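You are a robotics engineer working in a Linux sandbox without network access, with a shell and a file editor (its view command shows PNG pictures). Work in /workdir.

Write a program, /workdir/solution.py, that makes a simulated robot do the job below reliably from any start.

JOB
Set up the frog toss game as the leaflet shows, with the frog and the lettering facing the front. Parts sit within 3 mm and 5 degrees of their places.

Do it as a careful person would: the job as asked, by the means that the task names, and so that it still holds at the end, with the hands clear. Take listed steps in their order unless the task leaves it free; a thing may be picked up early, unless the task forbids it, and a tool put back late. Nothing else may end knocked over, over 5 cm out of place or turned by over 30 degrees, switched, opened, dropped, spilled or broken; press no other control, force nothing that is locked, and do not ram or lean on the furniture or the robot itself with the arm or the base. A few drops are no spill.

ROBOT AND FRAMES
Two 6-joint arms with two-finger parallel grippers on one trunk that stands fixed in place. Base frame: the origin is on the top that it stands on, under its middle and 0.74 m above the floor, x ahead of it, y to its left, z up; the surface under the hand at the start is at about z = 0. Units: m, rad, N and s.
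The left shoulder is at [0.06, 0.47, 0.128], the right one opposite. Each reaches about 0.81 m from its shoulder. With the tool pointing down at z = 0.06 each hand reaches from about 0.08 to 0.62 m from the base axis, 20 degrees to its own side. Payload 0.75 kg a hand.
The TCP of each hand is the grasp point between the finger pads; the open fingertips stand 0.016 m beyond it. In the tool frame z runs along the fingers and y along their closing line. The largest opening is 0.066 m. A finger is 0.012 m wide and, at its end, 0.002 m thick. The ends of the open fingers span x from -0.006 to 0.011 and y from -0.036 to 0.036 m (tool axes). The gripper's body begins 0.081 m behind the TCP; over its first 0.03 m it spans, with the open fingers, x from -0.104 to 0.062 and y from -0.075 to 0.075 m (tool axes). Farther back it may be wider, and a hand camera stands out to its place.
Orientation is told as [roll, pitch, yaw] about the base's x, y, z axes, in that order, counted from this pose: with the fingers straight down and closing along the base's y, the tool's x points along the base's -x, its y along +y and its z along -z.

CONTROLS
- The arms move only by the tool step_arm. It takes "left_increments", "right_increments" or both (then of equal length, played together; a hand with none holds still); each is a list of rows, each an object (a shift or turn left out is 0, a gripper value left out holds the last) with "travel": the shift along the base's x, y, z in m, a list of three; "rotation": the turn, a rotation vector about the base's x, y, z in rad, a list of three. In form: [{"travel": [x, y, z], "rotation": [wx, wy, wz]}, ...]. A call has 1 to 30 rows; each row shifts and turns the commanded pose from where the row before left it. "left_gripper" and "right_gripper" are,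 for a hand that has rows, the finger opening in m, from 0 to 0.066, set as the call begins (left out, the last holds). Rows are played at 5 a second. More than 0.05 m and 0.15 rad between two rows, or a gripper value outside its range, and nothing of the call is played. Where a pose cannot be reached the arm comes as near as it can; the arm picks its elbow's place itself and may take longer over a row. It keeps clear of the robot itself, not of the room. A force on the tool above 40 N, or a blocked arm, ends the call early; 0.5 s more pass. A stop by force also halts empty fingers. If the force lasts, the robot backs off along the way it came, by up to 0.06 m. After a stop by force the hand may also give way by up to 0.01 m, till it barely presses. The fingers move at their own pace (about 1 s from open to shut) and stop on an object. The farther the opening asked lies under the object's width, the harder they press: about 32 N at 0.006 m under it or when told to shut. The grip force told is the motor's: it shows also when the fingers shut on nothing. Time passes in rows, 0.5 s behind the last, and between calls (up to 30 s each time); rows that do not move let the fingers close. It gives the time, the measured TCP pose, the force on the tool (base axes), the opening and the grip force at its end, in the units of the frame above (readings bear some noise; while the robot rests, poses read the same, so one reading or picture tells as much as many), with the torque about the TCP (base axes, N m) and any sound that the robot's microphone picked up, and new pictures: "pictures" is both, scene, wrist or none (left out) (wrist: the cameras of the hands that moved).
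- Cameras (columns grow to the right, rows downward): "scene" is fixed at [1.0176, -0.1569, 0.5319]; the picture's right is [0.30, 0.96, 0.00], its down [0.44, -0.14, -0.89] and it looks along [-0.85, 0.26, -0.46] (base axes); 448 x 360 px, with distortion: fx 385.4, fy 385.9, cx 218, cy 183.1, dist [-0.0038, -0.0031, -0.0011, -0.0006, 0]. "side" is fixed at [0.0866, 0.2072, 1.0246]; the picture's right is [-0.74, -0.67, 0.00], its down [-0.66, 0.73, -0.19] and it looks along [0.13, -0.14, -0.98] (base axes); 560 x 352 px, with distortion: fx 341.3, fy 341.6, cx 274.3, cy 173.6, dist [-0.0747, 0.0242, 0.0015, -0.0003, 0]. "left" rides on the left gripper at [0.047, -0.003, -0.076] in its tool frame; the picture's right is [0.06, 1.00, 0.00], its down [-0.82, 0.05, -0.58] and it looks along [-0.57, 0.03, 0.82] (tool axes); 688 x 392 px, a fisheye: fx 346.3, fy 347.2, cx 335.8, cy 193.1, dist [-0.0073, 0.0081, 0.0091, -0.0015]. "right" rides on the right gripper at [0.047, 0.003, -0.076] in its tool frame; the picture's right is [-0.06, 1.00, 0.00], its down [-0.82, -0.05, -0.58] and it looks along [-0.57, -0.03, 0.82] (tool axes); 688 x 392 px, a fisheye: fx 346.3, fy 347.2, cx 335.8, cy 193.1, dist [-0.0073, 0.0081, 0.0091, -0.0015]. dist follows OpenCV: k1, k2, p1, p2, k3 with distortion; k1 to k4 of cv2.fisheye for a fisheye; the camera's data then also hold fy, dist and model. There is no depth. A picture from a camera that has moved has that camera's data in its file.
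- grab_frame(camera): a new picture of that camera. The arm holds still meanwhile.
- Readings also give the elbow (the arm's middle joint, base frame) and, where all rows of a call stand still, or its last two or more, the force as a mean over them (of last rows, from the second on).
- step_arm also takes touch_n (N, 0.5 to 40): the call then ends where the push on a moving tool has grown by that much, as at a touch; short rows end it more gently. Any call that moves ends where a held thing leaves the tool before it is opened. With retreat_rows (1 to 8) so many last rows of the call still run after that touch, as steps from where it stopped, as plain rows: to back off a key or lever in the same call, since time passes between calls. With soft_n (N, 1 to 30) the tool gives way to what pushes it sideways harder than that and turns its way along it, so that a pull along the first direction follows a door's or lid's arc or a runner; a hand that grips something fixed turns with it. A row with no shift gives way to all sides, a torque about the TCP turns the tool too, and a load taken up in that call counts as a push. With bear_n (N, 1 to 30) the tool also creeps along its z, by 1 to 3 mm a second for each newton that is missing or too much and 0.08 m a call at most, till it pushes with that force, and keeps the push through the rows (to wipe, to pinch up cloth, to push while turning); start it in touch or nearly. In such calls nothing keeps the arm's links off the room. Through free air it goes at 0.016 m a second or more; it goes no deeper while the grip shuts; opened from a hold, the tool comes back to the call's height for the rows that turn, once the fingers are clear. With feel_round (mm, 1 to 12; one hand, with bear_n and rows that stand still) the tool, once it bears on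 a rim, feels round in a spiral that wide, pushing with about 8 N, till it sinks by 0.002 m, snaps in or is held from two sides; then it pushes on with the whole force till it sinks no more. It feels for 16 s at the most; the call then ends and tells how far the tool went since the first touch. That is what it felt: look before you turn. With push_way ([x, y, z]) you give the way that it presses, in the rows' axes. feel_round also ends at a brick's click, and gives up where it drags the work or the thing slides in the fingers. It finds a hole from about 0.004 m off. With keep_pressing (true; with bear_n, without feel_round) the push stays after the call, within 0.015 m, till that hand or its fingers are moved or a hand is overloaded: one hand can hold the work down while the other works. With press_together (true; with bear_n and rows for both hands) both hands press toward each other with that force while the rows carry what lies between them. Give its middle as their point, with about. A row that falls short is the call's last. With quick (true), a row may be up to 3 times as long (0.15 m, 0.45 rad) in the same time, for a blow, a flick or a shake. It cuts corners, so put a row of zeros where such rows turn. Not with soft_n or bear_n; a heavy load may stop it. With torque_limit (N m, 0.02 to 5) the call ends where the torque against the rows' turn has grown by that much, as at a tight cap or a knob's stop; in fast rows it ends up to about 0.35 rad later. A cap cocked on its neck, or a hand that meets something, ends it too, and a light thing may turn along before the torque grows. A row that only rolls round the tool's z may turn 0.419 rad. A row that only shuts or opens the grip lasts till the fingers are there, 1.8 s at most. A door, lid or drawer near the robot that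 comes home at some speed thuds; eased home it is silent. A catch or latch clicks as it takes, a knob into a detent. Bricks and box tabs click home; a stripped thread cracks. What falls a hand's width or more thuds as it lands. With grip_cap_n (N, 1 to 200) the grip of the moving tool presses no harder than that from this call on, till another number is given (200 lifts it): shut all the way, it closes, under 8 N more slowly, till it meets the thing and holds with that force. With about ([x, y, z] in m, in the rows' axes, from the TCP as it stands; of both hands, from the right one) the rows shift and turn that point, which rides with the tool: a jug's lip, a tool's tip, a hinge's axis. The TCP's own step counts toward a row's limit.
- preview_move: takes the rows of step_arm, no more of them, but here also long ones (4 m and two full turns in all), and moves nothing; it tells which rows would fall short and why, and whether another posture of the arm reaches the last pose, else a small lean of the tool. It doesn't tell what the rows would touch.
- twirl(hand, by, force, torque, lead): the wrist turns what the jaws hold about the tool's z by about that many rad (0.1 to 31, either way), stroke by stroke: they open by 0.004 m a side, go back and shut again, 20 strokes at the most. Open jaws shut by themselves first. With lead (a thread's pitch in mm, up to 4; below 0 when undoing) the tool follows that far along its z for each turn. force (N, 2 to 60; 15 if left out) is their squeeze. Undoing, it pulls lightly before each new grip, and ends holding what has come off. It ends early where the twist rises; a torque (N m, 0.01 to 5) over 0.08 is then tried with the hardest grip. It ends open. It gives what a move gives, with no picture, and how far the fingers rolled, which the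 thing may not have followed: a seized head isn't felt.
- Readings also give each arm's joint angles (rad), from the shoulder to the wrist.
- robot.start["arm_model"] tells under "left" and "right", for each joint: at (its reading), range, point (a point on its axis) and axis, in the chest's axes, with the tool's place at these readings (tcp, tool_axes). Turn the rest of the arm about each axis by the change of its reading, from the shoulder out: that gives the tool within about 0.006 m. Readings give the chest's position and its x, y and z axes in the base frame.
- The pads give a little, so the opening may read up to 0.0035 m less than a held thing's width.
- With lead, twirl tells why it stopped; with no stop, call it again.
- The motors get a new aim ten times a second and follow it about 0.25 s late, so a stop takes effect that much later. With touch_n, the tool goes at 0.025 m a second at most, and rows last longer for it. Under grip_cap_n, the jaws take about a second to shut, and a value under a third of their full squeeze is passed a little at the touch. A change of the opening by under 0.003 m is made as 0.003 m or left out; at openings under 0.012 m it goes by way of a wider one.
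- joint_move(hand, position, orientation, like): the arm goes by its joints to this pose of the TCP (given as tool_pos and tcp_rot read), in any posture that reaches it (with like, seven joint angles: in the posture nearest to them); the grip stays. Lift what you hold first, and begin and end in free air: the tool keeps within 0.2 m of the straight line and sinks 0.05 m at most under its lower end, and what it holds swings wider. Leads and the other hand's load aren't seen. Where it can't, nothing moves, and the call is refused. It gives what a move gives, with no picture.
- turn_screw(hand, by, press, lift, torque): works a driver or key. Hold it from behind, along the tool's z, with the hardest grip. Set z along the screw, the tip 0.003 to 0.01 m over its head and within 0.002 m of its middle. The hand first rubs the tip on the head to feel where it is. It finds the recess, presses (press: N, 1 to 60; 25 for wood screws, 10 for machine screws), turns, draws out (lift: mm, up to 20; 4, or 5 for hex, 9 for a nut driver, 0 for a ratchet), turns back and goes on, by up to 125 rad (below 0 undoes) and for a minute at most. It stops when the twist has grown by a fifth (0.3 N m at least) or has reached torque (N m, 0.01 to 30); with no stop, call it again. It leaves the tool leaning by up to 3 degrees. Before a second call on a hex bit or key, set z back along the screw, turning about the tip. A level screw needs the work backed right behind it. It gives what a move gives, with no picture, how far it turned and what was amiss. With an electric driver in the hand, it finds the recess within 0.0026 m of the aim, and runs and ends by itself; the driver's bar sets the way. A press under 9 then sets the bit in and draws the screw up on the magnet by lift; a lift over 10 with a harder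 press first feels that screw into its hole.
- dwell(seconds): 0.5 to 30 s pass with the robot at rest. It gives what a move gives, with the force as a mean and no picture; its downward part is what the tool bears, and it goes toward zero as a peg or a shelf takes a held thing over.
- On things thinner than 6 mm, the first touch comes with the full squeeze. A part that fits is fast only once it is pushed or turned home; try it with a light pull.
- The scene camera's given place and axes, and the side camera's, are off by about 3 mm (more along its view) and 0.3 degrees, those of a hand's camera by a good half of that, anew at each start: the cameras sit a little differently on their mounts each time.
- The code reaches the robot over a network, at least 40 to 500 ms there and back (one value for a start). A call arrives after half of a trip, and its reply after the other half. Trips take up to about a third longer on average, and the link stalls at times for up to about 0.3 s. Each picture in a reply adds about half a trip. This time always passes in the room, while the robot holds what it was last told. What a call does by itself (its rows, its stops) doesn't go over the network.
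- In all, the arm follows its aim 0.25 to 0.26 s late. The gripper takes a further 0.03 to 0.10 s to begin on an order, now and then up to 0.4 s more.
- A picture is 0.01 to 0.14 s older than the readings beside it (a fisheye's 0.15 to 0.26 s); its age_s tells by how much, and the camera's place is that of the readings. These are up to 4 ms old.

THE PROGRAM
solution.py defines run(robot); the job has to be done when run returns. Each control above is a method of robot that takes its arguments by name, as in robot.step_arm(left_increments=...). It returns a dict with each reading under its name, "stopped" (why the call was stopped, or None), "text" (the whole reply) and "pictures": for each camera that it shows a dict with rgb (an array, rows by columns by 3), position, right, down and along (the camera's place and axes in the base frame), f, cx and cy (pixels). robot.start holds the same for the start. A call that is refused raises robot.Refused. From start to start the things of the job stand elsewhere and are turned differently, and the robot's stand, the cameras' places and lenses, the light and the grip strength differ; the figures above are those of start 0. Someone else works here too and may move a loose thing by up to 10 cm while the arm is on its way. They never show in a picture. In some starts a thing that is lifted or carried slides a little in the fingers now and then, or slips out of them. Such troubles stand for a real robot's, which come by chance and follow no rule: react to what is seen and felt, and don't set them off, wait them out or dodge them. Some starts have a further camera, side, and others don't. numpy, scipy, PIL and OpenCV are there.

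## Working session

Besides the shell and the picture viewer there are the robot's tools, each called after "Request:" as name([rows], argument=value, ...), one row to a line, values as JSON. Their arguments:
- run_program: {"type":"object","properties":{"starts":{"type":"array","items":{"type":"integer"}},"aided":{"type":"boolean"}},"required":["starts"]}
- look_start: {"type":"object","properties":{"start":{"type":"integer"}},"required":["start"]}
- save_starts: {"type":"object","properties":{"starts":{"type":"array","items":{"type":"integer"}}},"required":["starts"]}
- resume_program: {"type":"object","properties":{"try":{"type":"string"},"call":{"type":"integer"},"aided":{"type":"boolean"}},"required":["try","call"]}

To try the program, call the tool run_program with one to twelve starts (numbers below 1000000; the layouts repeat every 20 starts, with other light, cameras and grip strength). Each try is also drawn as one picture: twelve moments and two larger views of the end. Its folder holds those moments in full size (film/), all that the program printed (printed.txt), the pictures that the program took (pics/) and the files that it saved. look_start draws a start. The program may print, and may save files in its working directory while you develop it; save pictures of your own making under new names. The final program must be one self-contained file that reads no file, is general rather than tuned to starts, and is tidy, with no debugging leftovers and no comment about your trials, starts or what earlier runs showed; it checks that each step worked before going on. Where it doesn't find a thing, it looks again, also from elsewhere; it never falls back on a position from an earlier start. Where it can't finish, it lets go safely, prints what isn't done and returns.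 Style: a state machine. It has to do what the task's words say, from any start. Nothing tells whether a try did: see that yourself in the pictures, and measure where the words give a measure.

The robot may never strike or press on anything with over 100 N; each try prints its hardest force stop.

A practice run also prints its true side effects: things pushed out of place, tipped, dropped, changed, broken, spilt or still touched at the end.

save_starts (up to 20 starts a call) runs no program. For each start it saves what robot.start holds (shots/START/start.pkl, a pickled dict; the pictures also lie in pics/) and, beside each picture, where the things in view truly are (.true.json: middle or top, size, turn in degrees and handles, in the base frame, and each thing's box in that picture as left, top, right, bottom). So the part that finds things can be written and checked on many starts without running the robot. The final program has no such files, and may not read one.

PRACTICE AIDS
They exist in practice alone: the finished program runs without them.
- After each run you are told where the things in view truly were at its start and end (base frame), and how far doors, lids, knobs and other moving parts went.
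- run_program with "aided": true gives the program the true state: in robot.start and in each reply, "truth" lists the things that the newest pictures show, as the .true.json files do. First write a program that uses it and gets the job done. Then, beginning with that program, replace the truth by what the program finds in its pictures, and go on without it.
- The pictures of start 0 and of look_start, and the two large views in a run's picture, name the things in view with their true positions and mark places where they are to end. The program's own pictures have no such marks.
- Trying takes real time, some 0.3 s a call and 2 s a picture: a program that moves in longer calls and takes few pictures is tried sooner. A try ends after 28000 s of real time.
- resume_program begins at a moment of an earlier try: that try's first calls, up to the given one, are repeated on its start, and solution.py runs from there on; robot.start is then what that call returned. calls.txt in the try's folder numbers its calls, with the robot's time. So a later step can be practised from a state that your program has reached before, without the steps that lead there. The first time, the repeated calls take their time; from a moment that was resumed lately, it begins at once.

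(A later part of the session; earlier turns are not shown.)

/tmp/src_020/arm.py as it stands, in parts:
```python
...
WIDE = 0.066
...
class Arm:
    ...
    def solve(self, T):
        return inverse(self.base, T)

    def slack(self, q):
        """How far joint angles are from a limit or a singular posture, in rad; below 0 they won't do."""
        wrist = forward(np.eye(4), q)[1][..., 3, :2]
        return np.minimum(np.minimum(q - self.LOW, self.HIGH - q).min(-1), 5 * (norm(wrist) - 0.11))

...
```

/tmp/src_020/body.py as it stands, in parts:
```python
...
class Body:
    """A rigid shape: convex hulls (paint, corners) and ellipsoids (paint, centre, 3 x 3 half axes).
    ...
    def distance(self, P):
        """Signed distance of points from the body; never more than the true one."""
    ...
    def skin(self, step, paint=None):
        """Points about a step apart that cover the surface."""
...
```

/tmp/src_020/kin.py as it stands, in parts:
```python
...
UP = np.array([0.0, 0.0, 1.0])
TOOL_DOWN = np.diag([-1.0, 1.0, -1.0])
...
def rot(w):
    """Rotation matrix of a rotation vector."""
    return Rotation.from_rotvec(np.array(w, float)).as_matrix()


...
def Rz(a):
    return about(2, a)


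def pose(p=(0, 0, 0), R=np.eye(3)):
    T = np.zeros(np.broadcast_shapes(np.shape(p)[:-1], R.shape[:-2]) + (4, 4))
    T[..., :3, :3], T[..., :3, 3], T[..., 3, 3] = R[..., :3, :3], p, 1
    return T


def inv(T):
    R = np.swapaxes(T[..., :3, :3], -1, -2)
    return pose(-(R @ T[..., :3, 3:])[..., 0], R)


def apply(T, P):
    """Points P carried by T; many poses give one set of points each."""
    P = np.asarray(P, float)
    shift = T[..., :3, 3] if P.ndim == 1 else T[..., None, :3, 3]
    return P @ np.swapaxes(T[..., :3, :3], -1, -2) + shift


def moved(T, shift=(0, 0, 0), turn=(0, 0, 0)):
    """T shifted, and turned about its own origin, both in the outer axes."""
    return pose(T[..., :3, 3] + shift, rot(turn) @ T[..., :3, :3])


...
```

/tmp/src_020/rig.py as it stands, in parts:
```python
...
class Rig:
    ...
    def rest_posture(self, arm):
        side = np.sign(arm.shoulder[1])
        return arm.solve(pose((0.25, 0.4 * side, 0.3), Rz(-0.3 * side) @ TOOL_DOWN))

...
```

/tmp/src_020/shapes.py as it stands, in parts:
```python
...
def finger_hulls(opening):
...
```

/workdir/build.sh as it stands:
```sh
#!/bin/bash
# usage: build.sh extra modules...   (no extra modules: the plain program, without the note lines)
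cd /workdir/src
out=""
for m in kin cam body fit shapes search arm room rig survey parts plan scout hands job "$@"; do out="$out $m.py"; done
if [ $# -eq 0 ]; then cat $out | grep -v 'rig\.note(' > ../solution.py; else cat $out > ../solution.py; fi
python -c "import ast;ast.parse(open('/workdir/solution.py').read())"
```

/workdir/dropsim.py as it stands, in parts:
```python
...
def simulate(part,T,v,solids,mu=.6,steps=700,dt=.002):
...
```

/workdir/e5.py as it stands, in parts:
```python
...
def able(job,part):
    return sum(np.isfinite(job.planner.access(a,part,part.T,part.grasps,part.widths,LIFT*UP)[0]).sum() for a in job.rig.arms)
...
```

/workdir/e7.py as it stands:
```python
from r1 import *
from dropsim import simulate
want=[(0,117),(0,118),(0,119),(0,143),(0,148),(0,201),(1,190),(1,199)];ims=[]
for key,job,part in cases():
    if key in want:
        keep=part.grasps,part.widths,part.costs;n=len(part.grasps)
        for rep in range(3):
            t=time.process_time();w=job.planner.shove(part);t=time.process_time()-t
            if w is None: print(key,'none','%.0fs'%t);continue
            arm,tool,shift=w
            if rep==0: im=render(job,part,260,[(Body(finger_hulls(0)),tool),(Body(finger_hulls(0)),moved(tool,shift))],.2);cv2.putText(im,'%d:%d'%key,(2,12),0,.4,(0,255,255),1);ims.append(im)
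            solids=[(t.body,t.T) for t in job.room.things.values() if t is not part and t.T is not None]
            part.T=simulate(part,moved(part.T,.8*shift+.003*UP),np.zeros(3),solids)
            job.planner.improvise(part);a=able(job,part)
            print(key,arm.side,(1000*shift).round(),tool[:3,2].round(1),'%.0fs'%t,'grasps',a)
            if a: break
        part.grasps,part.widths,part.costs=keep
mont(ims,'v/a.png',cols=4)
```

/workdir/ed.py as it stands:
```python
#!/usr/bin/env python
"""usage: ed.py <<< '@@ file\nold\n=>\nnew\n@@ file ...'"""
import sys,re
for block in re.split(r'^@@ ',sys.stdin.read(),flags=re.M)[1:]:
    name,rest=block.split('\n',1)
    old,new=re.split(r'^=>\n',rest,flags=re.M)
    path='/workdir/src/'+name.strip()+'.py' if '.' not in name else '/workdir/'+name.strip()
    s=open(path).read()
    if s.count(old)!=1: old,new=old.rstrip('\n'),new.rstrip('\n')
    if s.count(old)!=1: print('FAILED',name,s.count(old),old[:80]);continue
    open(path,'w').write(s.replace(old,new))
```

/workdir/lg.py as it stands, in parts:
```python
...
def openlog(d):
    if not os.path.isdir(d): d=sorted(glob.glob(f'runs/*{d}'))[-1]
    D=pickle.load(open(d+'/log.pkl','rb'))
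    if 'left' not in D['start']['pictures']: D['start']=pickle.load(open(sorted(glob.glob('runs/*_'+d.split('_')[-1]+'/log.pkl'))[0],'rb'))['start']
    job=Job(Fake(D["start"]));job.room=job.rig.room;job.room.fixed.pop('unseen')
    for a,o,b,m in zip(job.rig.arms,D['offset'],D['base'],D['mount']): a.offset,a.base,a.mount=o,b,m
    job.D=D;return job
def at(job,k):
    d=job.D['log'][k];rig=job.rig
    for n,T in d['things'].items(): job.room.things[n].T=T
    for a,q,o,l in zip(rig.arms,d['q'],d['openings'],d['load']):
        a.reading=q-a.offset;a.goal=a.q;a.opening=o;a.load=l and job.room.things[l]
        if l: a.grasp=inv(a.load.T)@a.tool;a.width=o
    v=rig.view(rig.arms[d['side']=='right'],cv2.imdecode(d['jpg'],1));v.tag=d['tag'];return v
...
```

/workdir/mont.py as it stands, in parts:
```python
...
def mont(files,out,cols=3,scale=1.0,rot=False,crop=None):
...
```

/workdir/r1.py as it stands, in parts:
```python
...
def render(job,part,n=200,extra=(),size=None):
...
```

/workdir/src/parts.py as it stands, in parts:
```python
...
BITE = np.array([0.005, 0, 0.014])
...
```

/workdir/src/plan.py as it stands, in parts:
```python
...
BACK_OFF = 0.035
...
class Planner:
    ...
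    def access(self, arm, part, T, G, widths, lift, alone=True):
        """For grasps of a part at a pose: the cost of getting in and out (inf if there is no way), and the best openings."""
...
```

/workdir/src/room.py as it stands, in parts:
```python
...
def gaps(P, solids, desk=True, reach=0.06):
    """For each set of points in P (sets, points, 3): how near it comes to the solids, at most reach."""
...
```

```bash
cd /workdir && cp -r src /tmp/src_024 && ./ed.py <<'E'
@@ plan
    def shove(self, part, tries=4000):
        """An arm, a pose of its shut fingers beside a part, and a shift that pushes the part into the open; or None."""
        room, random = self.room, self.room.random
        P, steps = apply(part.T, part.body.skin(0.004)), np.linspace(0, 0.06, 7)
        ways = Rz(np.arange(48) * np.pi / 24)[:, :, 0]
        gap = np.array([[gaps((P[::5] + step * way)[:, None], room.solids([part]).values(), False) for step in steps] for way in ways])
        free = np.all(gap.min(2) > min(gap[0, 0].min(), 0) - 0.002 - 0.15 * steps, 1)
        gain = gap[:, -1].mean(1) + 0.3 * ways @ ((0.33, 0, 0) - part.centre)
        behind = np.array([part.body.distance(apply(inv(part.T), P - 0.01 * way)) > 0.007 for way in ways])
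        pairs = np.argwhere(behind & free[:, None])
        if len(pairs) == 0:
            return None
        way, touch = random.choice(pairs, tries).T
        R = rot(0.5 * random.normal(size=(tries, 3))) @ Rz(random.uniform(0, 2 * np.pi, tries)) @ TOOL_DOWN
        tools = pose(P[touch] - 0.01 * ways[way] - R @ (BITE - 0.002 * UP), R)
        askew = np.abs(np.cross(P[touch] - apply(part.T, part.weight_at), ways[way])[:, 2])
        for k in np.argsort(0.15 * askew - gain[way]):
            pushing = pose(np.outer(steps, ways[way[k]])) @ tools[k]
            for arm in room.arms:
                Q = arm.solve(np.array([tools[k] @ pose(-BACK_OFF * UP), *pushing, pushing[-1] @ pose(-BACK_OFF * UP)]))
                if (arm.slack(Q).min() > 0.03 and np.abs(np.diff(Q, axis=0)).max() < 0.4
                        and room.gap(arm, Q[:2], 0, alone=True).min() > 0.003 and room.gap(arm, Q, 0, [part], alone=True).min() > 0.002):
                    return arm, tools[k], steps[-1] * ways[way[k]]
        return None
=>
    def slides(self, part, distance):
        """The ways along the desk in which a part could slide without pushing anything else, the most useful first."""
        P, solids, rated = apply(part.T, part.body.skin(0.004)), self.room.solids([part]).values(), []
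        for way in Rz(np.arange(24) * np.pi / 12)[:, :, 0]:
            gap = np.array([gaps((P + step * way)[:, None], solids, False) for step in np.arange(0, distance + 0.001, 0.005)])
            sunk = np.count_nonzero(gap < -0.001, 1)
            outward = [np.max(np.abs(part.centre + step * way - DESK_MIDDLE)[:2] - DESK_REACH) for step in (0, distance)]
            if sunk.max() <= 1.1 * sunk[0] + 2 and outward[1] <= max(outward[0], 0):
                T = moved(part.T, distance * way)
                taking = min(self.access(arm, part, T, part.grasps, part.widths, LIFT * UP)[0].min() for arm in self.room.arms)
                rated.append((min(taking, 8) - 100 * gap[-1].mean() + 10 * outward[1], way))
        return [way for _, way in sorted(rated, key=lambda option: option[0])]

    def shove(self, part, distance=0.05, tries=300):
        """An arm, a pose of its shut fingers beside a part, and a shift that pushes the part into the open; or None."""
        room, random, P = self.room, self.room.random, apply(part.T, part.body.skin(0.004))
        for way in self.slides(part, distance):
            starts = P - 0.01 * way
            starts = random.choice(starts[part.body.distance(apply(inv(part.T), starts)) > 0.007], tries)
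            R = rot(0.5 * random.normal(size=(tries, 3))) @ Rz(random.uniform(0, 2 * np.pi, tries)) @ TOOL_DOWN
            askew = np.abs(np.cross(starts - apply(part.T, part.weight_at), way)[:, 2])
            for tool in pose(starts - R @ (BITE - 0.002 * UP), R)[np.argsort(askew)]:
                pushing = pose(np.outer(np.linspace(0, distance + 0.01, 7), way)) @ tool
                for arm in room.arms:
                    Q = arm.solve(np.array([tool @ pose(-BACK_OFF * UP), *pushing, pushing[-1] @ pose(-BACK_OFF * UP)]))
                    if (arm.slack(Q).min() > 0.03 and np.abs(np.diff(Q, axis=0)).max() < 0.4
                            and room.gap(arm, Q[:2], 0, alone=True).min() > 0.003
                            and room.gap(arm, Q, 0, [part], alone=True).min() > 0.002):
                        return arm, tool, (distance + 0.01) * way
        return None
@@ plan
LIFT = 0.045
=>
LIFT = 0.045
DESK_MIDDLE, DESK_REACH = np.array([0.37, 0.03, 0]), np.array([0.25, 0.52])
E
./build.sh x_dev; cat lg.py | head -30
cat > e8.py <<'E'
from r1 import *
job=openlog('024_start127');ims=[]
for k in (126,127,128,129,130,131,132,133,134,136,142,147):
    print(k,job.D['log'][k]['tag'],job.D['log'][k]['things']['back wall'] is not None and (1000*job.D['log'][k]['things']['back wall'][:3,3]).round())
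E
OMP_NUM_THREADS=1 python e8.py;  sed -n 205,243p runs/024_start127/notes.txt | cut -c1-170
```

```text
# tools for the logs of x_dev runs
from off import *
import sys,time
exec(''.join(open('/workdir/src/'+f+'.py').read() for f in ('parts','plan','scout','hands','job')))
Rig.note=lambda *a:None
def openlog(d):
    if not os.path.isdir(d): d=sorted(glob.glob(f'runs/*{d}'))[-1]
    D=pickle.load(open(d+'/log.pkl','rb'))
    if 'left' not in D['start']['pictures']: D['start']=pickle.load(open(sorted(glob.glob('runs/*_'+d.split('_')[-1]+'/log.pkl'))[0],'rb'))['start']
    job=Job(Fake(D["start"]));job.room=job.rig.room;job.room.fixed.pop('unseen')
    for a,o,b,m in zip(job.rig.arms,D['offset'],D['base'],D['mount']): a.offset,a.base,a.mount=o,b,m
    job.D=D;return job
def at(job,k):
    d=job.D['log'][k];rig=job.rig
    for n,T in d['things'].items(): job.room.things[n].T=T
    for a,q,o,l in zip(rig.arms,d['q'],d['openings'],d['load']):
        a.reading=q-a.offset;a.goal=a.q;a.opening=o;a.load=l and job.room.things[l]
        if l: a.grasp=inv(a.load.T)@a.tool;a.width=o
    v=rig.view(rig.arms[d['side']=='right'],cv2.imdecode(d['jpg'],1));v.tag=d['tag'];return v
def snap(v,reaches=(8,5,3,3)):
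    "correct the camera by the table"
    v.doubt=spread(.002,.008);F=fit(TABLE,v.room['game table'][1],spread(1e-5,1e-5),[v],'game table',reaches);v.camera=F.cameras[0];v.doubt=F.covariance[6:,6:];return v
if __name__=='__main__':
    # lg.py run scale cols size k k k ... ; size 0 = whole picture
    job=openlog(sys.argv[1]);sc=float(sys.argv[2]);size=int(sys.argv[4]);ims=[]
    for k in sys.argv[5:]:
        bare=k.endswith('b');k=int(k.rstrip('b'));v=at(job,k);name=' '.join(v.tag.split()[1:]);t=job.room.things.get(name)
        ok=t is not None and t.T is not None
        im=draw(v,[(t.body,t.T,name)] if ok and not bare else [],sc,t.centre if ok and size else None,size,gamma=.8)
        cv2.putText(im,f'{k}{v.tag} {v.arm.side[0]}',(3,12),0,.45,(0,255,255),1);ims.append(im)
126  find back wall [382. 434.  12.]
127  find back wall [382. 434.  12.]
128  find back wall [375. 386.  12.]
129  find back wall [375. 386.  12.]
130  find back wall [385. 344.  13.]
131  find back wall [385. 344.  13.]
132  find back wall False
133  find back wall False
134  find back wall False
136  find back wall [410. 340.  12.]
142  find back wall False
147  find back wall False
 676 c269 p126 TROUBLE there is no way to take the back wall
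 676 c269 p126 STATE recover back wall
 676 c269 p126 STATE find back wall
 683 c271 p128 refit back wall 0.786 [130 135] [166 171] [-0.1 -0.1 -0.0 -1.3 0.3 0.5]
 683 c271 p128 lettering 0.755 70 891 984
 683 c271 p128 lettering 0.868 59 973 984
 683 c271 p128 STATE pick back wall
 683 c271 p128 STATE shove back wall
 683 c271 p128 shove left [387.3 582.6 16.2] [0.0 -0.7 -0.7] [-7.8 -59.5 0.0]
 698 c276 p128 STATE find back wall
 713 c278 p130 refit back wall 0.777 [147 139] [184 184] [9.7 5.4 0.4 -4.0 0.5 -84.3]
 713 c278 p130 lettering 0.841 11 964 984
 713 c278 p130 lettering 0.783 0 984 984
 713 c278 p130 STATE pick back wall
 713 c278 p130 STATE shove back wall
 713 c278 p130 shove left [384.3 537.0 19.2] [0.3 -0.1 -1.0] [-0.0 -60.0 0.0]
 727 c283 p130 STATE find back wall
 739 c285 p132 refit back wall 0.918 [141 117] [156 125] [27.1 13.6 -0.3 0.6 -2.9 -213.4]
 739 c285 p132 lettering 0.605 2 636 662
 739 c285 p132 lettering 0.942 0 613 625
 739 c285 p132 STATE pick back wall
 739 c285 p132 STATE shove back wall
 739 c285 p132 shove left [402.3 502.0 19.3] [-0.2 -0.1 -1.0] [-15.5 -58.0 0.0]
 758 c290 p132 STATE find back wall
 772 c293 p135 search back wall 0.934 [174 121  89] [416.2 395.0 8.4] [0.0 10.0 -0.6]
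 781 c295 p137 refit back wall 0.876 [ 77 100] [ 84 118] [-0.1 0.2 0.8 1.1 -4.2 0.8]
 781 c295 p137 lettering 0.772 64 529 557
 781 c295 p137 lettering 0.83 10 650 671
 781 c295 p137 STATE pick back wall
 781 c295 p137 STATE shove back wall
 781 c295 p137 shove left [548.1 431.8 23.2] [-0.1 -0.2 -1.0] [-0.0 -60.0 0.0]
 798 c300 p137 STATE find back wall
 814 c303 p140 search back wall 0.96 [ 90 101] [413.5 395.8 7.9] [0.0 -10.0 -0.6]
 823 c305 p142 refit back wall 0.935 [ 54 132] [ 63 136] [0.3 0.1 0.9 3.2 -0.4 1.6]
 823 c305 p142 lettering -0.775 21 594 594
 823 c305 p142 lettering -0.937 5 725 767
 823 c305 p142 STATE pick back wall
 823 c305 p142 STATE shove back wall
 823 c305 p142 shove left [555.2 421.9 18.8] [-0.2 0.1 -1.0] [-15.5 -58.0 0.0]
```

```bash
cd /workdir && cat > e8.py <<'E'
from r1 import *
from dropsim import simulate
job=openlog('024_start127');ims=[]
at(job,127);part=job.room.things['back wall'];part.untouched=False;part.place=part.places[0]
for a in job.rig.arms: a.load=None;a.opening=WIDE;a.reading=job.rig.rest_posture(a)-a.offset;a.goal=a.q
for rep in range(3):
    t=time.process_time();print('slides',np.round(job.planner.slides(part,.05),1).tolist()[:6]);w=job.planner.shove(part);t=time.process_time()-t
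    if w is None: print('none',t);break
    arm,tool,shift=w
    im=render(job,part,300,[(Body(finger_hulls(0)),tool),(Body(finger_hulls(0)),moved(tool,shift))],.25);ims.append(im)
    solids=[(t.body,t.T) for t in job.room.things.values() if t is not part and t.T is not None]
    part.T=simulate(part,moved(part.T,.83*shift+.003*UP),np.zeros(3),solids)
    a=able(job,part);print(arm.side,(1000*shift).round(),tool[:3,2].round(1),'%.0fs'%t,'grasps',a)
    if a: break
ims.append(render(job,part,300,size=.25))
mont(ims,'v/b.png',cols=4)
E
OMP_NUM_THREADS=1 python e8.py & OMP_NUM_THREADS=1 python e7.py; wait
```

```text
slides [[-0.5, 0.9, 0.0], [-0.3, 1.0, 0.0], [0.0, 1.0, 0.0], [-0.7, 0.7, 0.0], [0.3, 1.0, 0.0], [-0.9, 0.5, 0.0]]
left [-30.  52.   0.] [-0.2  0.2 -1. ] 3s grasps 6
(0, 117) left [60.  0.  0.] [-0.3 -0.4 -0.9] 1s grasps 12
(0, 118) none 1s
(0, 118) left [ -0. -60.   0.] [ 0.  0. -1.] 1s grasps 12
(0, 119) left [ -0. -60.   0.] [ 0.1 -0.7 -0.7] 1s grasps 0
(0, 119) none 1s
(0, 119) none 1s
(0, 143) left [ 16. -58.   0.] [ 0.2 -0.5 -0.8] 1s grasps 4
(0, 148) right [ 0. 60.  0.] [ 0.   0.2 -1. ] 1s grasps 0
(0, 148) none 1s
(0, 148) none 1s
(0, 201) left [60.  0.  0.] [ 0.3  0.  -1. ] 1s grasps 13
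(1, 190) none 1s
(1, 190) none 1s
(1, 190) none 1s
(1, 199) none 1s
(1, 199) none 1s
(1, 199) none 1s
```

```bash
cd /workdir && ./ed.py <<'E'
@@ plan
            sunk = np.count_nonzero(gap < -0.001, 1)
=>
            sunk = np.mean(gap < -0.001, 1)
@@ plan
            if sunk.max() <= 1.1 * sunk[0] + 2 and outward[1] <= max(outward[0], 0):
=>
            if sunk.max() < sunk[0] + 0.03 and outward[1] <= max(outward[0], 0):
@@ plan
                rated.append((min(taking, 8) - 100 * gap[-1].mean() + 10 * outward[1], way))
=>
                rated.append((min(taking, 8) + 1000 * sunk.max() - 100 * gap[-1].mean() + 10 * outward[1], way))
@@ plan
        """The ways along the desk in which a part could slide without pushing anything else, the most useful first."""
=>
        """The ways along the desk in which a part could slide, barely grazing other things; the most useful first."""
@@ job
            if self.picks > 2 and not self.arm:
=>
            if self.picks > 2 and not self.arm and self.shoves < 5:
@@ job
        self.troubles = self.picks = self.misses = self.inspections = 0
=>
        self.troubles = self.picks = self.misses = self.shoves = self.inspections = 0
@@ job
        self.stage, self.troubles, self.picks = self.find, 0, 0
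=>
        self.stage, self.troubles, self.picks, self.shoves = self.find, 0, 0, 0
@@ job
        self.hands.shove(*way)
=>
        self.shoves += 1
        self.hands.shove(*way)
E
OMP_NUM_THREADS=1 python e8.py & OMP_NUM_THREADS=1 python e7.py; wait
```

```text
slides [[-0.5, 0.9, 0.0], [-0.3, 1.0, 0.0], [0.0, 1.0, 0.0], [-0.7, 0.7, 0.0], [0.3, 1.0, 0.0], [-0.9, 0.5, 0.0]]
left [-30.  52.   0.] [-0.2  0.2 -1. ] 2s grasps 6
(0, 117) left [60.  0.  0.] [-0.3 -0.4 -0.9] 1s grasps 12
(0, 118) right [ 0. 60.  0.] [ 0.1  0.3 -1. ] 1s grasps 2
(0, 119) left [ -0. -60.   0.] [ 0.1 -0.7 -0.7] 0s grasps 0
(0, 119) right [ 0. 60.  0.] [ 0.1  0.7 -0.7] 1s grasps 1
(0, 143) left [ 52. -30.   0.] [-0.3 -0.3 -0.9] 5s grasps 0
(0, 143) none 3s
(0, 143) none 3s
(0, 148) right [ 0. 60.  0.] [ 0.2  0.6 -0.7] 1s grasps 0
(0, 148) left [-16. -58.   0.] [-0.1 -0.2 -1. ] 1s grasps 1
(0, 201) left [60.  0.  0.] [ 0.3  0.  -1. ] 1s grasps 13
(1, 190) none 1s
(1, 190) none 1s
(1, 190) none 1s
(1, 199) right [ 0. 60.  0.] [ 0.2  0.2 -1. ] 1s grasps 0
(1, 199) left [-16. -58.   0.] [-0.1  0.  -1. ] 1s grasps 0
(1, 199) right [ 0. 60.  0.] [ 0.1  0.1 -1. ] 1s grasps 0
```

```bash
cd /workdir && grep -n "DROP" -A12 runs/024_start127/notes.txt | tail -32 | cut -c1-200; python mkresume.py 024_start127 124 "back wall" && ./build.sh x_dev x_resume; sed -n 258,268p runs/024_start127/calls.txt | cut -c1-150
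```

```text
20: 157 c38 p22 DROP frog [474.9 -69.0 96.9]
21- 160 c40 p22 TROUBLE the frog slipped out of the right hand
22- 160 c40 p22 STATE recover frog
23- 164 c41 p22 STATE find frog
24- 175 c45 p25 search frog 0.811 [123 136 110] [460.9 -79.0 19.4] [9.7 0.6 -2.4]
25- 188 c48 p28 refit frog 0.815 [118  86 121] [123 108 168] [-0.0 -0.4 -0.4 25.1 -10.9 4.8]
26- 188 c48 p28 STATE pick frog
27- 188 c48 p28 choice right 0.0466 0.066 5.25 [0.0 1.9 3.6] [-1.0 0.0 0.3]
28- 201 c49 p29 refit frog 0.845 [111 117  91 121] [119 123 110 169] [-0.3 -0.4 1.2 -5.6 5.4 -1.6]
29- 209 c55 p29 closed frog 0.0466 0.0477 [-0.2 -0.9 -2.9 0.0 1.6 0.2]
30- 212 c57 p30 refit frog 0.783 [54] [69] [-0.2 -0.1 0.5 -8.8 0.2 -2.5]
31- 212 c57 p30 STATE carry frog
32- 212 c57 p30 placing inf
--
196: 644 c260 p121 DROP back wall [383.7 398.2 198.5]
197- 647 c262 p121 TROUBLE the back wall slipped out of the left hand
198- 647 c262 p121 STATE recover back wall
199- 651 c263 p121 STATE find back wall
200- 666 c267 p124 search back wall 0.853 [167 202 176] [370.9 490.4 8.4] [0.0 10.0 -0.9]
201- 676 c269 p126 refit back wall 0.804 [134 141] [174 168] [0.5 -1.9 -1.2 25.1 1.5 -3.0]
202- 676 c269 p126 lettering 0.868 54 955 984
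203- 676 c269 p126 lettering 0.749 77 899 984
204- 676 c269 p126 STATE pick back wall
205- 676 c269 p126 TROUBLE there is no way to take the back wall
206- 676 c269 p126 STATE recover back wall
207- 676 c269 p126 STATE find back wall
208- 683 c271 p128 refit back wall 0.786 [130 135] [166 171] [-0.1 -0.1 -0.0 -1.3 0.3 0.5]
258 637.2 s grab_frame
259 641.7 s step_arm
260 643.7 s step_arm
261 645.3 s step_arm
262 646.8 s step_arm
263 650.6 s step_arm
264 651.9 s joint_move
265 657.4 s step_arm
266 662.8 s step_arm
267 666.5 s step_arm
268 671.6 s step_arm
```

```bash
cd /workdir && grep -n "passed its limit" -B22 -A8 runs/024_start120/notes.txt | cut -c1-210 | head -70
```

```text
301- 901 c381 p172 STATE find second side wall
302- 911 c384 p174 refit second side wall 0.817 [144 115] [162 155] [-0.9 -0.9 -1.4 -4.5 6.1 3.6]
303- 911 c384 p174 placing inf
304- 911 c384 p174 STATE pick second side wall
305- 911 c384 p174 choice right 0.009 0.029 4.62 [-13.0 0.0 35.5] [0.9 0.0 -0.5]
306- 913 c385 p174 choice right 0.009 0.029 4.88 [-13.0 0.0 35.5] [0.5 0.0 -0.9]
307- 923 c387 p175 refit second side wall 0.833 [ 65 142 113] [ 68 161 155] [0.5 1.0 -1.0 -0.3 -1.1 -0.5]
308- 929 c392 p175 closed second side wall 0.009 0.0083 [1.0 -0.1 -0.1 -1.3 5.2 -6.0]
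309- 933 c396 p176 refit second side wall 0.891 [49] [55] [-0.2 1.3 -1.8 -0.2 -1.0 5.8]
310- 933 c396 p176 STATE carry second side wall
311- 933 c396 p176 placing inf
312- 933 c396 p176 STATE offer second side wall
313- 944 c398 p176 STATE find second side wall
314- 963 c402 p178 refit second side wall 0.94 [ 82 122] [ 94 123] [-0.1 0.6 2.6 13.3 9.3 -2.0]
315- 963 c402 p178 placing inf
316- 963 c402 p178 STATE pick second side wall
317- 963 c402 p178 choice left 0.009 0.029 1.69 [12.0 0.0 42.8] [-0.5 0.0 -0.9]
318- 965 c403 p178 choice left 0.009 0.029 2.44 [37.0 0.0 50.2] [-0.3 0.0 -1.0]
319- 976 c405 p179 refit second side wall 0.937 [ 65  81 121] [ 66  94 125] [-0.0 0.8 -0.1 -0.3 1.1 0.5]
320- 980 c409 p179 closed second side wall 0.009 0.0083 [-0.2 -0.3 -0.4 -1.2 -2.8 1.8]
321- 985 c413 p180 refit second side wall 1 [12] [12] [0.2 0.3 -0.4 4.7 -3.4 -0.4]
322- 985 c413 p180 STATE offer second side wall
323: 987 c414 p180 REPLY stopped in row 4 (right hand): the force on the tool passed its limit at 40 N (the readings are from after the stop) (hand on the other arm); the commanded pose is now the measured one 
324: 987 c414 p180 TROUBLE stopped in row 4 (right hand): the force on the tool passed its limit at 40 N (the readings are from after the stop) (hand on the other arm); the commanded pose is now the measured on
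325- 987 c414 p180 STATE recover second side wall
326- 990 c415 p180 STATE offer second side wall
327-1001 c418 p180 STATE find second side wall
328-1011 c421 p182 refit second side wall 0.863 [119 114] [141 129] [0.2 -0.4 0.5 -6.3 -8.6 -1.8]
329-1011 c421 p182 placing 1.43
330-1011 c421 p182 STATE carry second side wall
331-1011 c421 p182 placing 1.43
332-1017 c422 p182 STATE insert second side wall
```

Request:
resume_program(try="024_start127", call=264, aided=true)

```text
start 127: the program ran to its end; ended at 980 s after 115 calls; force stops 0; side effects: none; picture: runs/025_start127/film.png
truly, at the start (base frame, m): game table middle [0.32, 0.088, 0.031], turned 173.0 degrees; back wall middle [0.366, 0.395, 0.083], turned 12.0 degrees; side wall middle [0.374, 0.346, 0.062], turned 12.0 degrees; side wall middle [0.384, 0.297, 0.062], turned 12.0 degrees; brass frog middle [0.471, -0.073, 0.021], turned 82.0 degrees; hoop middle [0.42, -0.244, 0.038], turned -96.0 degrees; hoop middle [0.336, -0.235, 0.038], turned -96.0 degrees; mill stand middle [0.331, -0.123, 0.036], turned -88.0 degrees; mill wheel middle [0.246, -0.182, 0.023], turned 129.0 degrees; target board middle [0.335, -0.191, 0.015], turned -96.0 degrees; wall board middle [0.377, 0.346, 0.021], turned -78.0 degrees; frog game leaflet middle [0.656, 0.051, 0.133], turned -91.0 degrees
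truly, at the end (base frame, m): game table middle [0.32, 0.088, 0.031], turned 173.0 degrees; back wall middle [0.612, -0.379, 0.005], turned -72.0 degrees; side wall middle [0.374, 0.346, 0.062], turned 12.0 degrees; side wall middle [0.384, 0.297, 0.062], turned 12.0 degrees; brass frog middle [0.315, 0.045, 0.08], turned 173.0 degrees; hoop middle [0.403, 0.126, 0.077], turned -6.0 degrees; hoop middle [0.248, 0.145, 0.077], turned -7.0 degrees; mill stand middle [0.325, 0.136, 0.078], turned 173.0 degrees; mill wheel middle [0.324, 0.136, 0.098], turned -97.0 degrees; wall board middle [0.377, 0.346, 0.021], turned -78.0 degrees; target board middle [0.335, -0.193, 0.015], turned -96.0 degrees
Trouble: there is no way to take the back wall
Trouble: there is no way to take the back wall
Trouble: the back wall slipped out of the right hand
Trouble: the fingers did not close on the back wall as they should
Trouble: right hand out of reach, approached as far as the arm can: row 20 (row 20: joint 5 at its end (1 is at the shoulder); short by 0.001 m and 0.07 rad)
Trouble: the right hand can't move straight there
Trouble: the right hand can't move straight there
Trouble: the right hand can't move straight there
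Trouble: the right hand can't move straight there
Trouble: the right hand can't move straight there
Trouble: the right hand can't move straight there
Trouble: the right hand can't move straight there
Trouble: the right hand can't move straight there
Trouble: the right hand can't move straight there
Trouble: the right hand can't move straight there
Trouble: the right hand can't move straight there
Trouble: the right hand can't move straight there
Trouble: the right hand can't move straight there
Trouble: the right hand can't move straight there
Trouble: the right hand can't move straight there
Trouble: the right hand can't move straight there
Not done: back wall, first side wall, second side wall
time 980 cpu 24 calls 115 pictures 37
```

```bash
cd /workdir && cat src/arm.py; grep -n "def hand_points" -B42 -A28 src/shapes.py
```

```text
# ---------------------------------------------------------------- the arms

WIDE = 0.066


class Trouble(Exception):
    """A step did not work; the state machine decides how to go on."""


class NoWay(Trouble):
    """A move could not be planned, so nothing has moved."""


class TableMoved(Trouble):
    """The pictures don't show the game table where it stood."""


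class Arm:
    """One arm: its readings, its calibration, and what it was last told."""

    LOW = np.array([-2.6, -1.6, 0.47, -2.2, 0.3, -2.9])
    HIGH = np.array([2.6, 1.1, 2.9, 2.2, 2.08, 2.9])
    LEVER = np.array([0.5, 0.5, 0.4, 0.2, 0.25, 0.12])
    # A joint comes to rest off its aim: by sag per N m of weight, and by friction against its motion.
    SAG = np.array([0, 3.2, 2.3, 12, 8, 0]) / 1000
    FRICTION = np.array([5.5, 2.2, 4.5, 3, 2.7, 5]) / 1000
    FRICTION_UNDER_LOAD = np.array([0, 1.8, 1.2, 0, 0, 0]) / 1000

    def __init__(self, side, start):
        self.side = side
        self.signs = np.array([-1, 1, 1, -1, 1, -1]) if side == "left" else np.ones(6)
        self.shoulder = np.add(start["chest position"], start["arm_model"][side]["point"][1])
        self.base = self.drawn_base = pose(self.shoulder)
        self.offset, self.trim, self.way = np.zeros(6), np.zeros(6), np.zeros(6)
        self.load, self.grasp, self.width = None, None, None
        self.read(start)
        self.lose_aim()
        picture = start["pictures"][side]
        self.lens = Lens(picture)
        self.mount = inv(self.told(start)) @ camera_pose(picture)
        self._blinds = {}

    def told(self, reply):
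        turn = Rotation.from_euler("xyz", reply[self.side + "_tcp_rot"]).as_matrix()
        return pose(reply[self.side + "_tool_pos"], turn @ TOOL_DOWN)

    def read(self, reply):
        joints = np.delete(reply[self.side + "_joint angles"], 2) * self.signs
        solved = inverse(self.drawn_base, self.told(reply))
        self.reading = (joints + solved) / 2 if np.abs(joints - solved).max() < 0.01 else joints
        self.opening = reply[self.side + "_opening"]

    def lose_aim(self):
        """After a stop the controller takes the measured pose as its aim."""
        self.aim, self.goal, self.aim_known = self.reading.copy(), self.q, False

    @property
    def q(self):
        return self.reading + self.offset

    @property
    def tool(self):
        return self.at(self.q)

    def at(self, q):
        return forward(self.base, q)[0]

    def as_drawn(self, q):
        """The tool pose as the controller reckons it."""
        return forward(self.drawn_base, q)[0]

    def solve(self, T):
        return inverse(self.base, T)

    def slack(self, q):
        """How far joint angles are from a limit or a singular posture, in rad; below 0 they won't do."""
        wrist = forward(np.eye(4), q)[1][..., 3, :2]
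        return np.minimum(np.minimum(q - self.LOW, self.HIGH - q).min(-1), 5 * (norm(wrist) - 0.11))

    def aim_for(self, q, way):
        """What to command so that the joints, each moving the given way, come to rest at q."""
        weight = gravity(q)
        friction = self.FRICTION + self.FRICTION_UNDER_LOAD * np.abs(weight)
        return q - self.offset + self.trim - self.SAG * weight + friction * way

    def rows(self, path):
        """Rows of step_arm that take the joints through a path."""
        rows, here = [], self.q
        for q in path:
            step = q - here
            self.way = np.where(np.abs(step) > 2e-5, np.clip(step / 0.0015, -1, 1), self.way)
            aim = self.aim_for(q, self.way)
            change = twist(self.as_drawn(aim), self.as_drawn(self.aim))
            n = int(max(norm(change[:3]) / 0.046, norm(change[3:]) / 0.14)) + 1
            rows += [{"travel": (change[:3] / n).tolist(), "rotation": (change[3:] / n).tolist()}] * n
            self.aim, self.goal, here = aim, q, q
        return rows

    def link_points(self, q):
        """Points along the middle of the forearm and the outer half of the upper arm."""
        points = forward(self.base, q)[1]
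        shoulder, elbow, wrist = (points[..., k, None, :] for k in (1, 2, 3))
        t = np.linspace(0, 1, 8)[:, None]
        return np.concatenate([elbow + (shoulder - elbow) * t / 2, elbow + (wrist - elbow) * t * 1.08], -2)

    def solids(self, q=None, opening=None):
        """The arm as bodies with their poses."""
        T, points, _ = forward(self.base, self.q if q is None else q)
        solids = {self.side + " hand": (hand_body(round(1000 * (self.opening if opening is None else opening))), T)}
        for name, body, a, b in (("upper arm", UPPER_ARM, points[1], points[2]), ("forearm", FORE_ARM, points[2], points[3])):
            solids[f"{self.side} {name}"] = body, pose(a, np.stack([*across(b - a), unit(b - a)], 1))
        return solids

    def blind(self, opening=None):
        """The pixels of this hand's camera that its own fingers cover, or the picture's rim if opening is below 0."""
        key = round(1000 * (self.opening if opening is None else opening))
        if key not in self._blinds:
            mask = np.ones((self.lens.height, self.lens.width), np.uint8)
            mask[1:-1, 1:-1] = 0
            for _, corners in finger_hulls(key / 1000) if key >= 0 else ():
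                edges = np.vstack([np.linspace(a, b, 6) for a, b in combinations(corners, 2)])
                uv = self.lens.pixels(apply(inv(self.mount), edges))
                cv2.fillConvexPoly(mask, cv2.convexHull(uv.round().astype(np.int32)), 1)
            self._blinds[key] = cv2.dilate(mask, np.ones((7, 7), np.uint8)) > 0
        return self._blinds[key]

    def find_mount(self, pictures):
        """Learn how the camera sits on the hand from where the open fingers show in its pictures."""
        lifted, found = pose(UP), []
        fingers = Body(finger_hulls(self.opening))
        for rgb in pictures:
            view = View(rgb, self.lens, lifted @ self.mount, self.blind(-1))
            view.doubt = spread(0.0017, 0.003)
            result = fit(fingers, lifted, spread(1e-5, 1e-5), [view], reaches=(8, 6, 4, 3.4, 3.4))
            if result.good():
                found.append(twist(result.cameras[0], view.camera))
        if found:
            change = np.median(found, axis=0)
            self.mount, self._blinds = moved(self.mount, change[:3], change[3:]), {}


def timed(arm, corners, pace):
    """A path through joint-space corners cut into rows, slowing at each corner; pace is a row's length in m."""
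    path = []
    for a, b in zip(corners, corners[1:]):
        T = arm.at(np.linspace(a, b, 13))
        steps = np.maximum(norm(np.diff(T[:, :3, 3], axis=0)), 0.3 * angle(T[1:], T[:-1]))
        length = np.r_[0, np.cumsum(np.maximum(steps, 0.2 * np.abs(b - a).max() / 12) + 1e-9)]
        n = int(length[-1] / pace) + 3
        speed = np.minimum(np.minimum(np.arange(n) + 1, n - np.arange(n)), 3)
        shares = np.interp(np.cumsum(speed) / speed.sum() * length[-1], length, np.linspace(0, 1, 13))
        path += [a + (b - a) * share for share in shares]
    return path
116-    """The green and the red of the leaflet's pictures, as points on its face."""
117-    u, w = grid(np.arange(-200, 200, 5), np.arange(0, 260, 5))
118-    P = (np.outer(u, (1, 0, 0)) + np.outer(w, (0, 0.5, 0.866)) + (-5, -100, 0)) / 1000
119-
120-    def ovals(*rows):
121-        return np.any([np.hypot((u - a) / c, (w - b) / d) < 1 for a, b, c, d in rows], axis=0)
122-
123-    return [(GREEN, P[ovals((-147, 202, 38, 22), (52, 67, 30, 16), (156, 67, 44, 38))]),
124-            (RED, P[ovals((-135, 93, 30, 12), (60, 99, 30, 14))])]
125-
126-
127-UNSEEN = Body([(PLAIN, box((130, 600), (-600, 600), (0, 180))), (PLAIN, box((-100, 130), (-330, 330), (0, 180))),
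128-               (PLAIN, plate([(430, 0), (570, 290), (800, 290), (800, 0)], (-260, 440)))])
129-PALM = [(DARK, h) for h in (
130-    box((-22, 22), (-76, 76), (-100, -76)), box((-38, 40), (-40, 40), (-102, -94)), box((-30, 30), (-30, 30), (-215, -96)),
131-    box((42, 62), (-9, 9), (-94, -75)), box((22, 50), (-6, 6), (-98, -88)),
132-    plate([(-68, -138), (-108, -118), (-99, -95), (-58, -116)], (-22, 22)), plate([(-30, -116), (-30, -136), (-68, -138), (-60, -116)], (-14, 14)))]
133-UPPER_ARM = Body([(DARK, rod((0, 0, 0), (0, 0, 306), 50))])
134-FORE_ARM = Body([(DARK, rod((0, 0, -20), (0, 0, 335), 58, 12))])
135-ARM_BASE = Body([(DARK, rod((0, 0, -128), (0, 0, 20), 70)), (DARK, rod((0, 0, -128), (0, 0, -110), 110))])
136-POLE = Body([(PLAIN, np.vstack([rod((0, 0, 0), (0, 0, 60), 50), rod((-60, 0, 700), (-60, 0, 701), 60)]))])
137-
138-
139-@lru_cache(None)
140-def hand_body(millimetres):
141-    """Fingers and palm at an opening."""
142-    return Body(finger_hulls(millimetres / 1000) + PALM)
143-
144-
145-@lru_cache(None)
146-def finger_points():
147-    """Points that cover the shut finger on the +y side, closer together toward its tip."""
148-    finger = Body(finger_hulls(0)[3:])
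149-    fine, coarse = finger.skin(0.004), finger.skin(0.01)
150-    return np.vstack([fine[fine[:, 2] > -0.015], coarse[coarse[:, 2] <= -0.015]])
151-
152-
153-@lru_cache(None)
154-def palm_points():
155-    return Body(PALM).skin(0.02)
156-
157-
158:def hand_points(opening):
159-    finger = finger_points() + [0, opening / 2, 0]
160-    return np.vstack([finger, finger * [1, -1, 1], palm_points()])
```

```bash
cd /workdir && cut -c1-200 runs/025_start127/notes.txt | head -130
```

```text
 652 c0 p0 STATE calibrate None
 652 c0 p0 STATE choose None
 652 c0 p0 STATE find back wall
 665 c4 p3 search back wall 0.86 [145 202 201] [370.7 489.3 7.8] [0.0 -10.0 -0.8]
 673 c6 p5 refit back wall 0.847 [135 131] [147 167] [0.0 -0.6 -0.1 12.8 3.0 -0.1]
 673 c6 p5 lettering -0.913 0 980 984
 673 c6 p5 lettering -0.79 400 881 983
 673 c6 p5 STATE pick back wall
 673 c6 p5 TROUBLE there is no way to take the back wall
 673 c6 p5 STATE recover back wall
 673 c6 p5 STATE find back wall
 680 c8 p7 refit back wall 0.853 [146 127] [174 146] [0.2 0.4 0.1 -0.2 1.1 0.2]
 680 c8 p7 lettering -0.791 157 964 984
 680 c8 p7 lettering -0.913 0 908 984
 680 c8 p7 STATE pick back wall
 680 c8 p7 TROUBLE there is no way to take the back wall
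 680 c8 p7 STATE recover back wall
 680 c8 p7 STATE find back wall
 687 c10 p9 refit back wall 0.817 [149 123] [176 157] [0.1 0.0 0.1 -0.5 -0.7 1.1]
 687 c10 p9 lettering 0.905 0 978 984
 687 c10 p9 lettering 0.787 181 707 984
 687 c10 p9 STATE pick back wall
 687 c10 p9 STATE shove back wall
 687 c10 p9 shove left [480.4 426.6 27.3] [-0.3 -0.2 -0.9] [-30.0 52.0 0.0]
 707 c17 p9 STATE find back wall
 714 c19 p11 refit back wall 0.888 [137 157] [162 169] [14.9 -22.3 -1.2 5.7 20.1 315.5]
 714 c19 p11 lettering 0.728 206 760 984
 714 c19 p11 lettering 0.936 0 973 984
 714 c19 p11 STATE pick back wall
 714 c19 p11 choice left 0.03 0.038 8.86 [70.0 0.0 -8.0] [0.0 1.0 0.0]
 720 c21 p12 refit back wall 0.877 [ 89 138 157] [107 162 169] [0.4 0.3 0.1 -0.3 -0.1 1.3]
 720 c21 p12 lettering -0.848 0 0 0
 720 c21 p12 lettering -0.728 211 758 984
 720 c21 p12 lettering -0.936 0 976 984
 729 c28 p12 closed back wall 0.03 0.0294 [-0.3 0.0 0.2 -1.1 0.9 -3.7]
 732 c30 p13 refit back wall 0.864 [70] [81] [0.1 -0.1 -1.2 -35.1 -32.2 2.3]
 732 c30 p13 lettering -0.742 0 0 0
 732 c30 p13 STATE carry back wall
 732 c30 p13 placing inf
 732 c30 p13 STATE offer back wall
 744 c32 p13 STATE find back wall
 751 c34 p15 refit back wall 0.795 [104 160] [138 194] [0.7 0.4 0.5 2.2 2.8 -5.7]
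 751 c34 p15 lettering 0.699 0 984 984
 751 c34 p15 lettering 0.603 0 984 984
 751 c34 p15 placing inf
 751 c34 p15 STATE pick back wall
 751 c34 p15 choice right 0.009 0.029 1.2 [0.0 0.0 105.0] [-0.3 0.0 -1.0]
 757 c36 p16 refit back wall 0.803 [ 53 102 163] [ 64 138 194] [0.3 0.5 -1.0 5.1 1.4 2.6]
 757 c36 p16 lettering 0.697 0 984 984
 757 c36 p16 lettering 0.603 0 984 984
 762 c39 p16 closed back wall 0.009 0.0084 [0.2 -0.3 -0.1 -2.9 3.1 -0.5]
 767 c43 p17 refit back wall 0.935 [29] [31] [-0.7 0.3 0.2 4.6 7.5 2.2]
 767 c43 p17 STATE carry back wall
 767 c43 p17 placing 0.532
 774 c45 p17 STATE insert back wall
 780 c48 p20 table 0.904 [184  89] [0.4 -0.3 0.0 0.0 -0.0 0.1]
 780 c48 p20 refit back wall 0.969 [131  27] [133  30] [0.9 0.6 -5.5 4.4 -10.9 -3.2]
 780 c48 p20 lettering -0.778 0 912 917
 780 c48 p20 above [139.0 0.7 26.9 -141.0 0.9 28.4] [-16.2 7.5 3139.9] F [-4.2 -7.9 0.7]
 788 c49 p20 REPLY stopped in row 27 (right hand): the held thing left the tool; the commanded pose is now the measured one 
 788 c49 p20 TROUBLE the back wall slipped out of the right hand
 788 c49 p20 STATE recover back wall
 792 c50 p20 STATE find back wall
 813 c55 p23 search back wall 0.944 [123  46  65] [452.7 39.8 68.9] [3.9 -9.2 -0.4]
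 830 c58 p25 table 0.94 [127 141] [0.2 0.0 0.0 0.0 -0.0 0.7]
 830 c58 p25 refit back wall 0.927 [194 240] [214 254] [-0.8 -0.6 0.4 -1.3 4.0 1.2]
 830 c58 p25 lettering -0.614 0 984 984
 830 c58 p25 lettering -0.592 0 984 984
 830 c58 p25 STATE pick back wall
 830 c58 p25 choice left 0.03 0.043 8.95 [-70.0 0.0 -8.0] [0.0 -1.0 0.3]
 840 c60 p26 refit back wall 0.919 [143 193 240] [159 214 254] [-0.1 0.2 0.1 -0.6 -1.1 1.7]
 840 c60 p26 lettering 0.535 0 326 326
 840 c60 p26 lettering 0.615 0 984 984
 840 c60 p26 lettering 0.593 0 984 984
 851 c69 p26 closed back wall 0.03 0 [2.6 2.3 -2.6 0.9 -2.5 10.3]
 855 c71 p26 TROUBLE the fingers did not close on the back wall as they should
 855 c71 p26 STATE recover back wall
 858 c72 p26 STATE find back wall
 883 c76 p28 table 0.936 [134 100] [-0.1 -0.1 0.0 0.0 -0.0 -0.4]
 883 c76 p28 refit back wall 0.917 [209 167] [226 184] [2.4 -3.7 -1.3 -1.7 0.0 -11.1]
 883 c76 p28 lettering 0.573 0 984 984
 883 c76 p28 lettering 0.58 0 984 984
 883 c76 p28 STATE pick back wall
 883 c76 p28 choice left 0.03 0.043 8.92 [-70.0 0.0 -8.0] [0.0 -1.0 0.3]
 890 c78 p29 refit back wall 0.911 [ 94 209 166] [105 226 184] [-0.1 0.1 0.0 0.0 -1.0 1.0]
 890 c78 p29 lettering 0.787 0 0 0
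 890 c78 p29 lettering 0.574 0 984 984
 890 c78 p29 lettering 0.58 0 984 984
 897 c84 p29 closed back wall 0.03 0.0294 [-0.6 0.7 -0.0 2.3 1.8 -3.2]
 900 c86 p30 refit back wall 0.775 [62] [80] [0.1 0.2 -0.2 14.0 2.4 -3.5]
 900 c86 p30 lettering 0.707 0 0 0
 900 c86 p30 STATE carry back wall
 900 c86 p30 placing inf
 900 c86 p30 STATE offer back wall
 905 c87 p30 STATE find back wall
 915 c89 p32 refit back wall 0.724 [ 96 153] [183 161] [0.2 -0.2 -0.2 60.8 -42.8 7.9]
 915 c89 p32 lettering -0.461 363 340 984
 915 c89 p32 lettering 0.567 0 984 984
 915 c89 p32 placing inf
 915 c89 p32 STATE pick back wall
 915 c89 p32 choice right 0.009 0.029 1.21 [0.0 0.0 105.0] [-0.3 0.0 -1.0]
 920 c91 p33 refit back wall 0.739 [ 70  92 152] [ 81 183 161] [0.2 0.2 -1.2 2.0 1.0 1.0]
 920 c91 p33 lettering -0.458 368 311 984
 920 c91 p33 lettering 0.568 0 984 984
 928 c98 p33 closed back wall 0.009 0.0084 [0.5 0.5 -0.3 1.1 -3.5 -0.7]
 933 c102 p34 refit back wall 0.74 [37] [50] [-1.6 1.7 -0.2 13.2 15.2 16.7]
 933 c102 p34 STATE carry back wall
 933 c102 p34 placing 0.517
 944 c104 p34 STATE insert back wall
 949 c107 p37 table 0.856 [150  58] [-0.1 0.1 0.0 0.0 -0.0 0.2]
 949 c107 p37 refit back wall 0.966 [202  57] [207  61] [-2.5 1.2 -5.4 10.5 29.0 1.2]
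 949 c107 p37 lettering -0.647 0 919 925
 949 c107 p37 above [142.9 1.4 30.3 -137.0 1.2 25.6] [-52.6 -0.7 -3139.8] F [0.4 2.3 2.4]
 955 c108 p37 TROUBLE right hand out of reach, approached as far as the arm can: row 20 (row 20: joint 5 at its end (1 is at the shoulder); short by 0.001 m and 0.07 rad)
 955 c108 p37 STATE recover back wall
 955 c108 p37 TROUBLE the right hand can't move straight there
 955 c108 p37 STATE recover back wall
 955 c108 p37 TROUBLE the right hand can't move straight there
 955 c108 p37 STATE recover back wall
 955 c108 p37 TROUBLE the right hand can't move straight there
 955 c108 p37 STATE recover back wall
 955 c108 p37 TROUBLE the right hand can't move straight there
 955 c108 p37 STATE recover back wall
 955 c108 p37 TROUBLE the right hand can't move straight there
 955 c108 p37 STATE recover back wall
 955 c108 p37 TROUBLE the right hand can't move straight there
 955 c108 p37 STATE recover back wall
 955 c108 p37 TROUBLE the right hand can't move straight there
 955 c108 p37 STATE recover back wall
 955 c108 p37 TROUBLE the right hand can't move straight there
```

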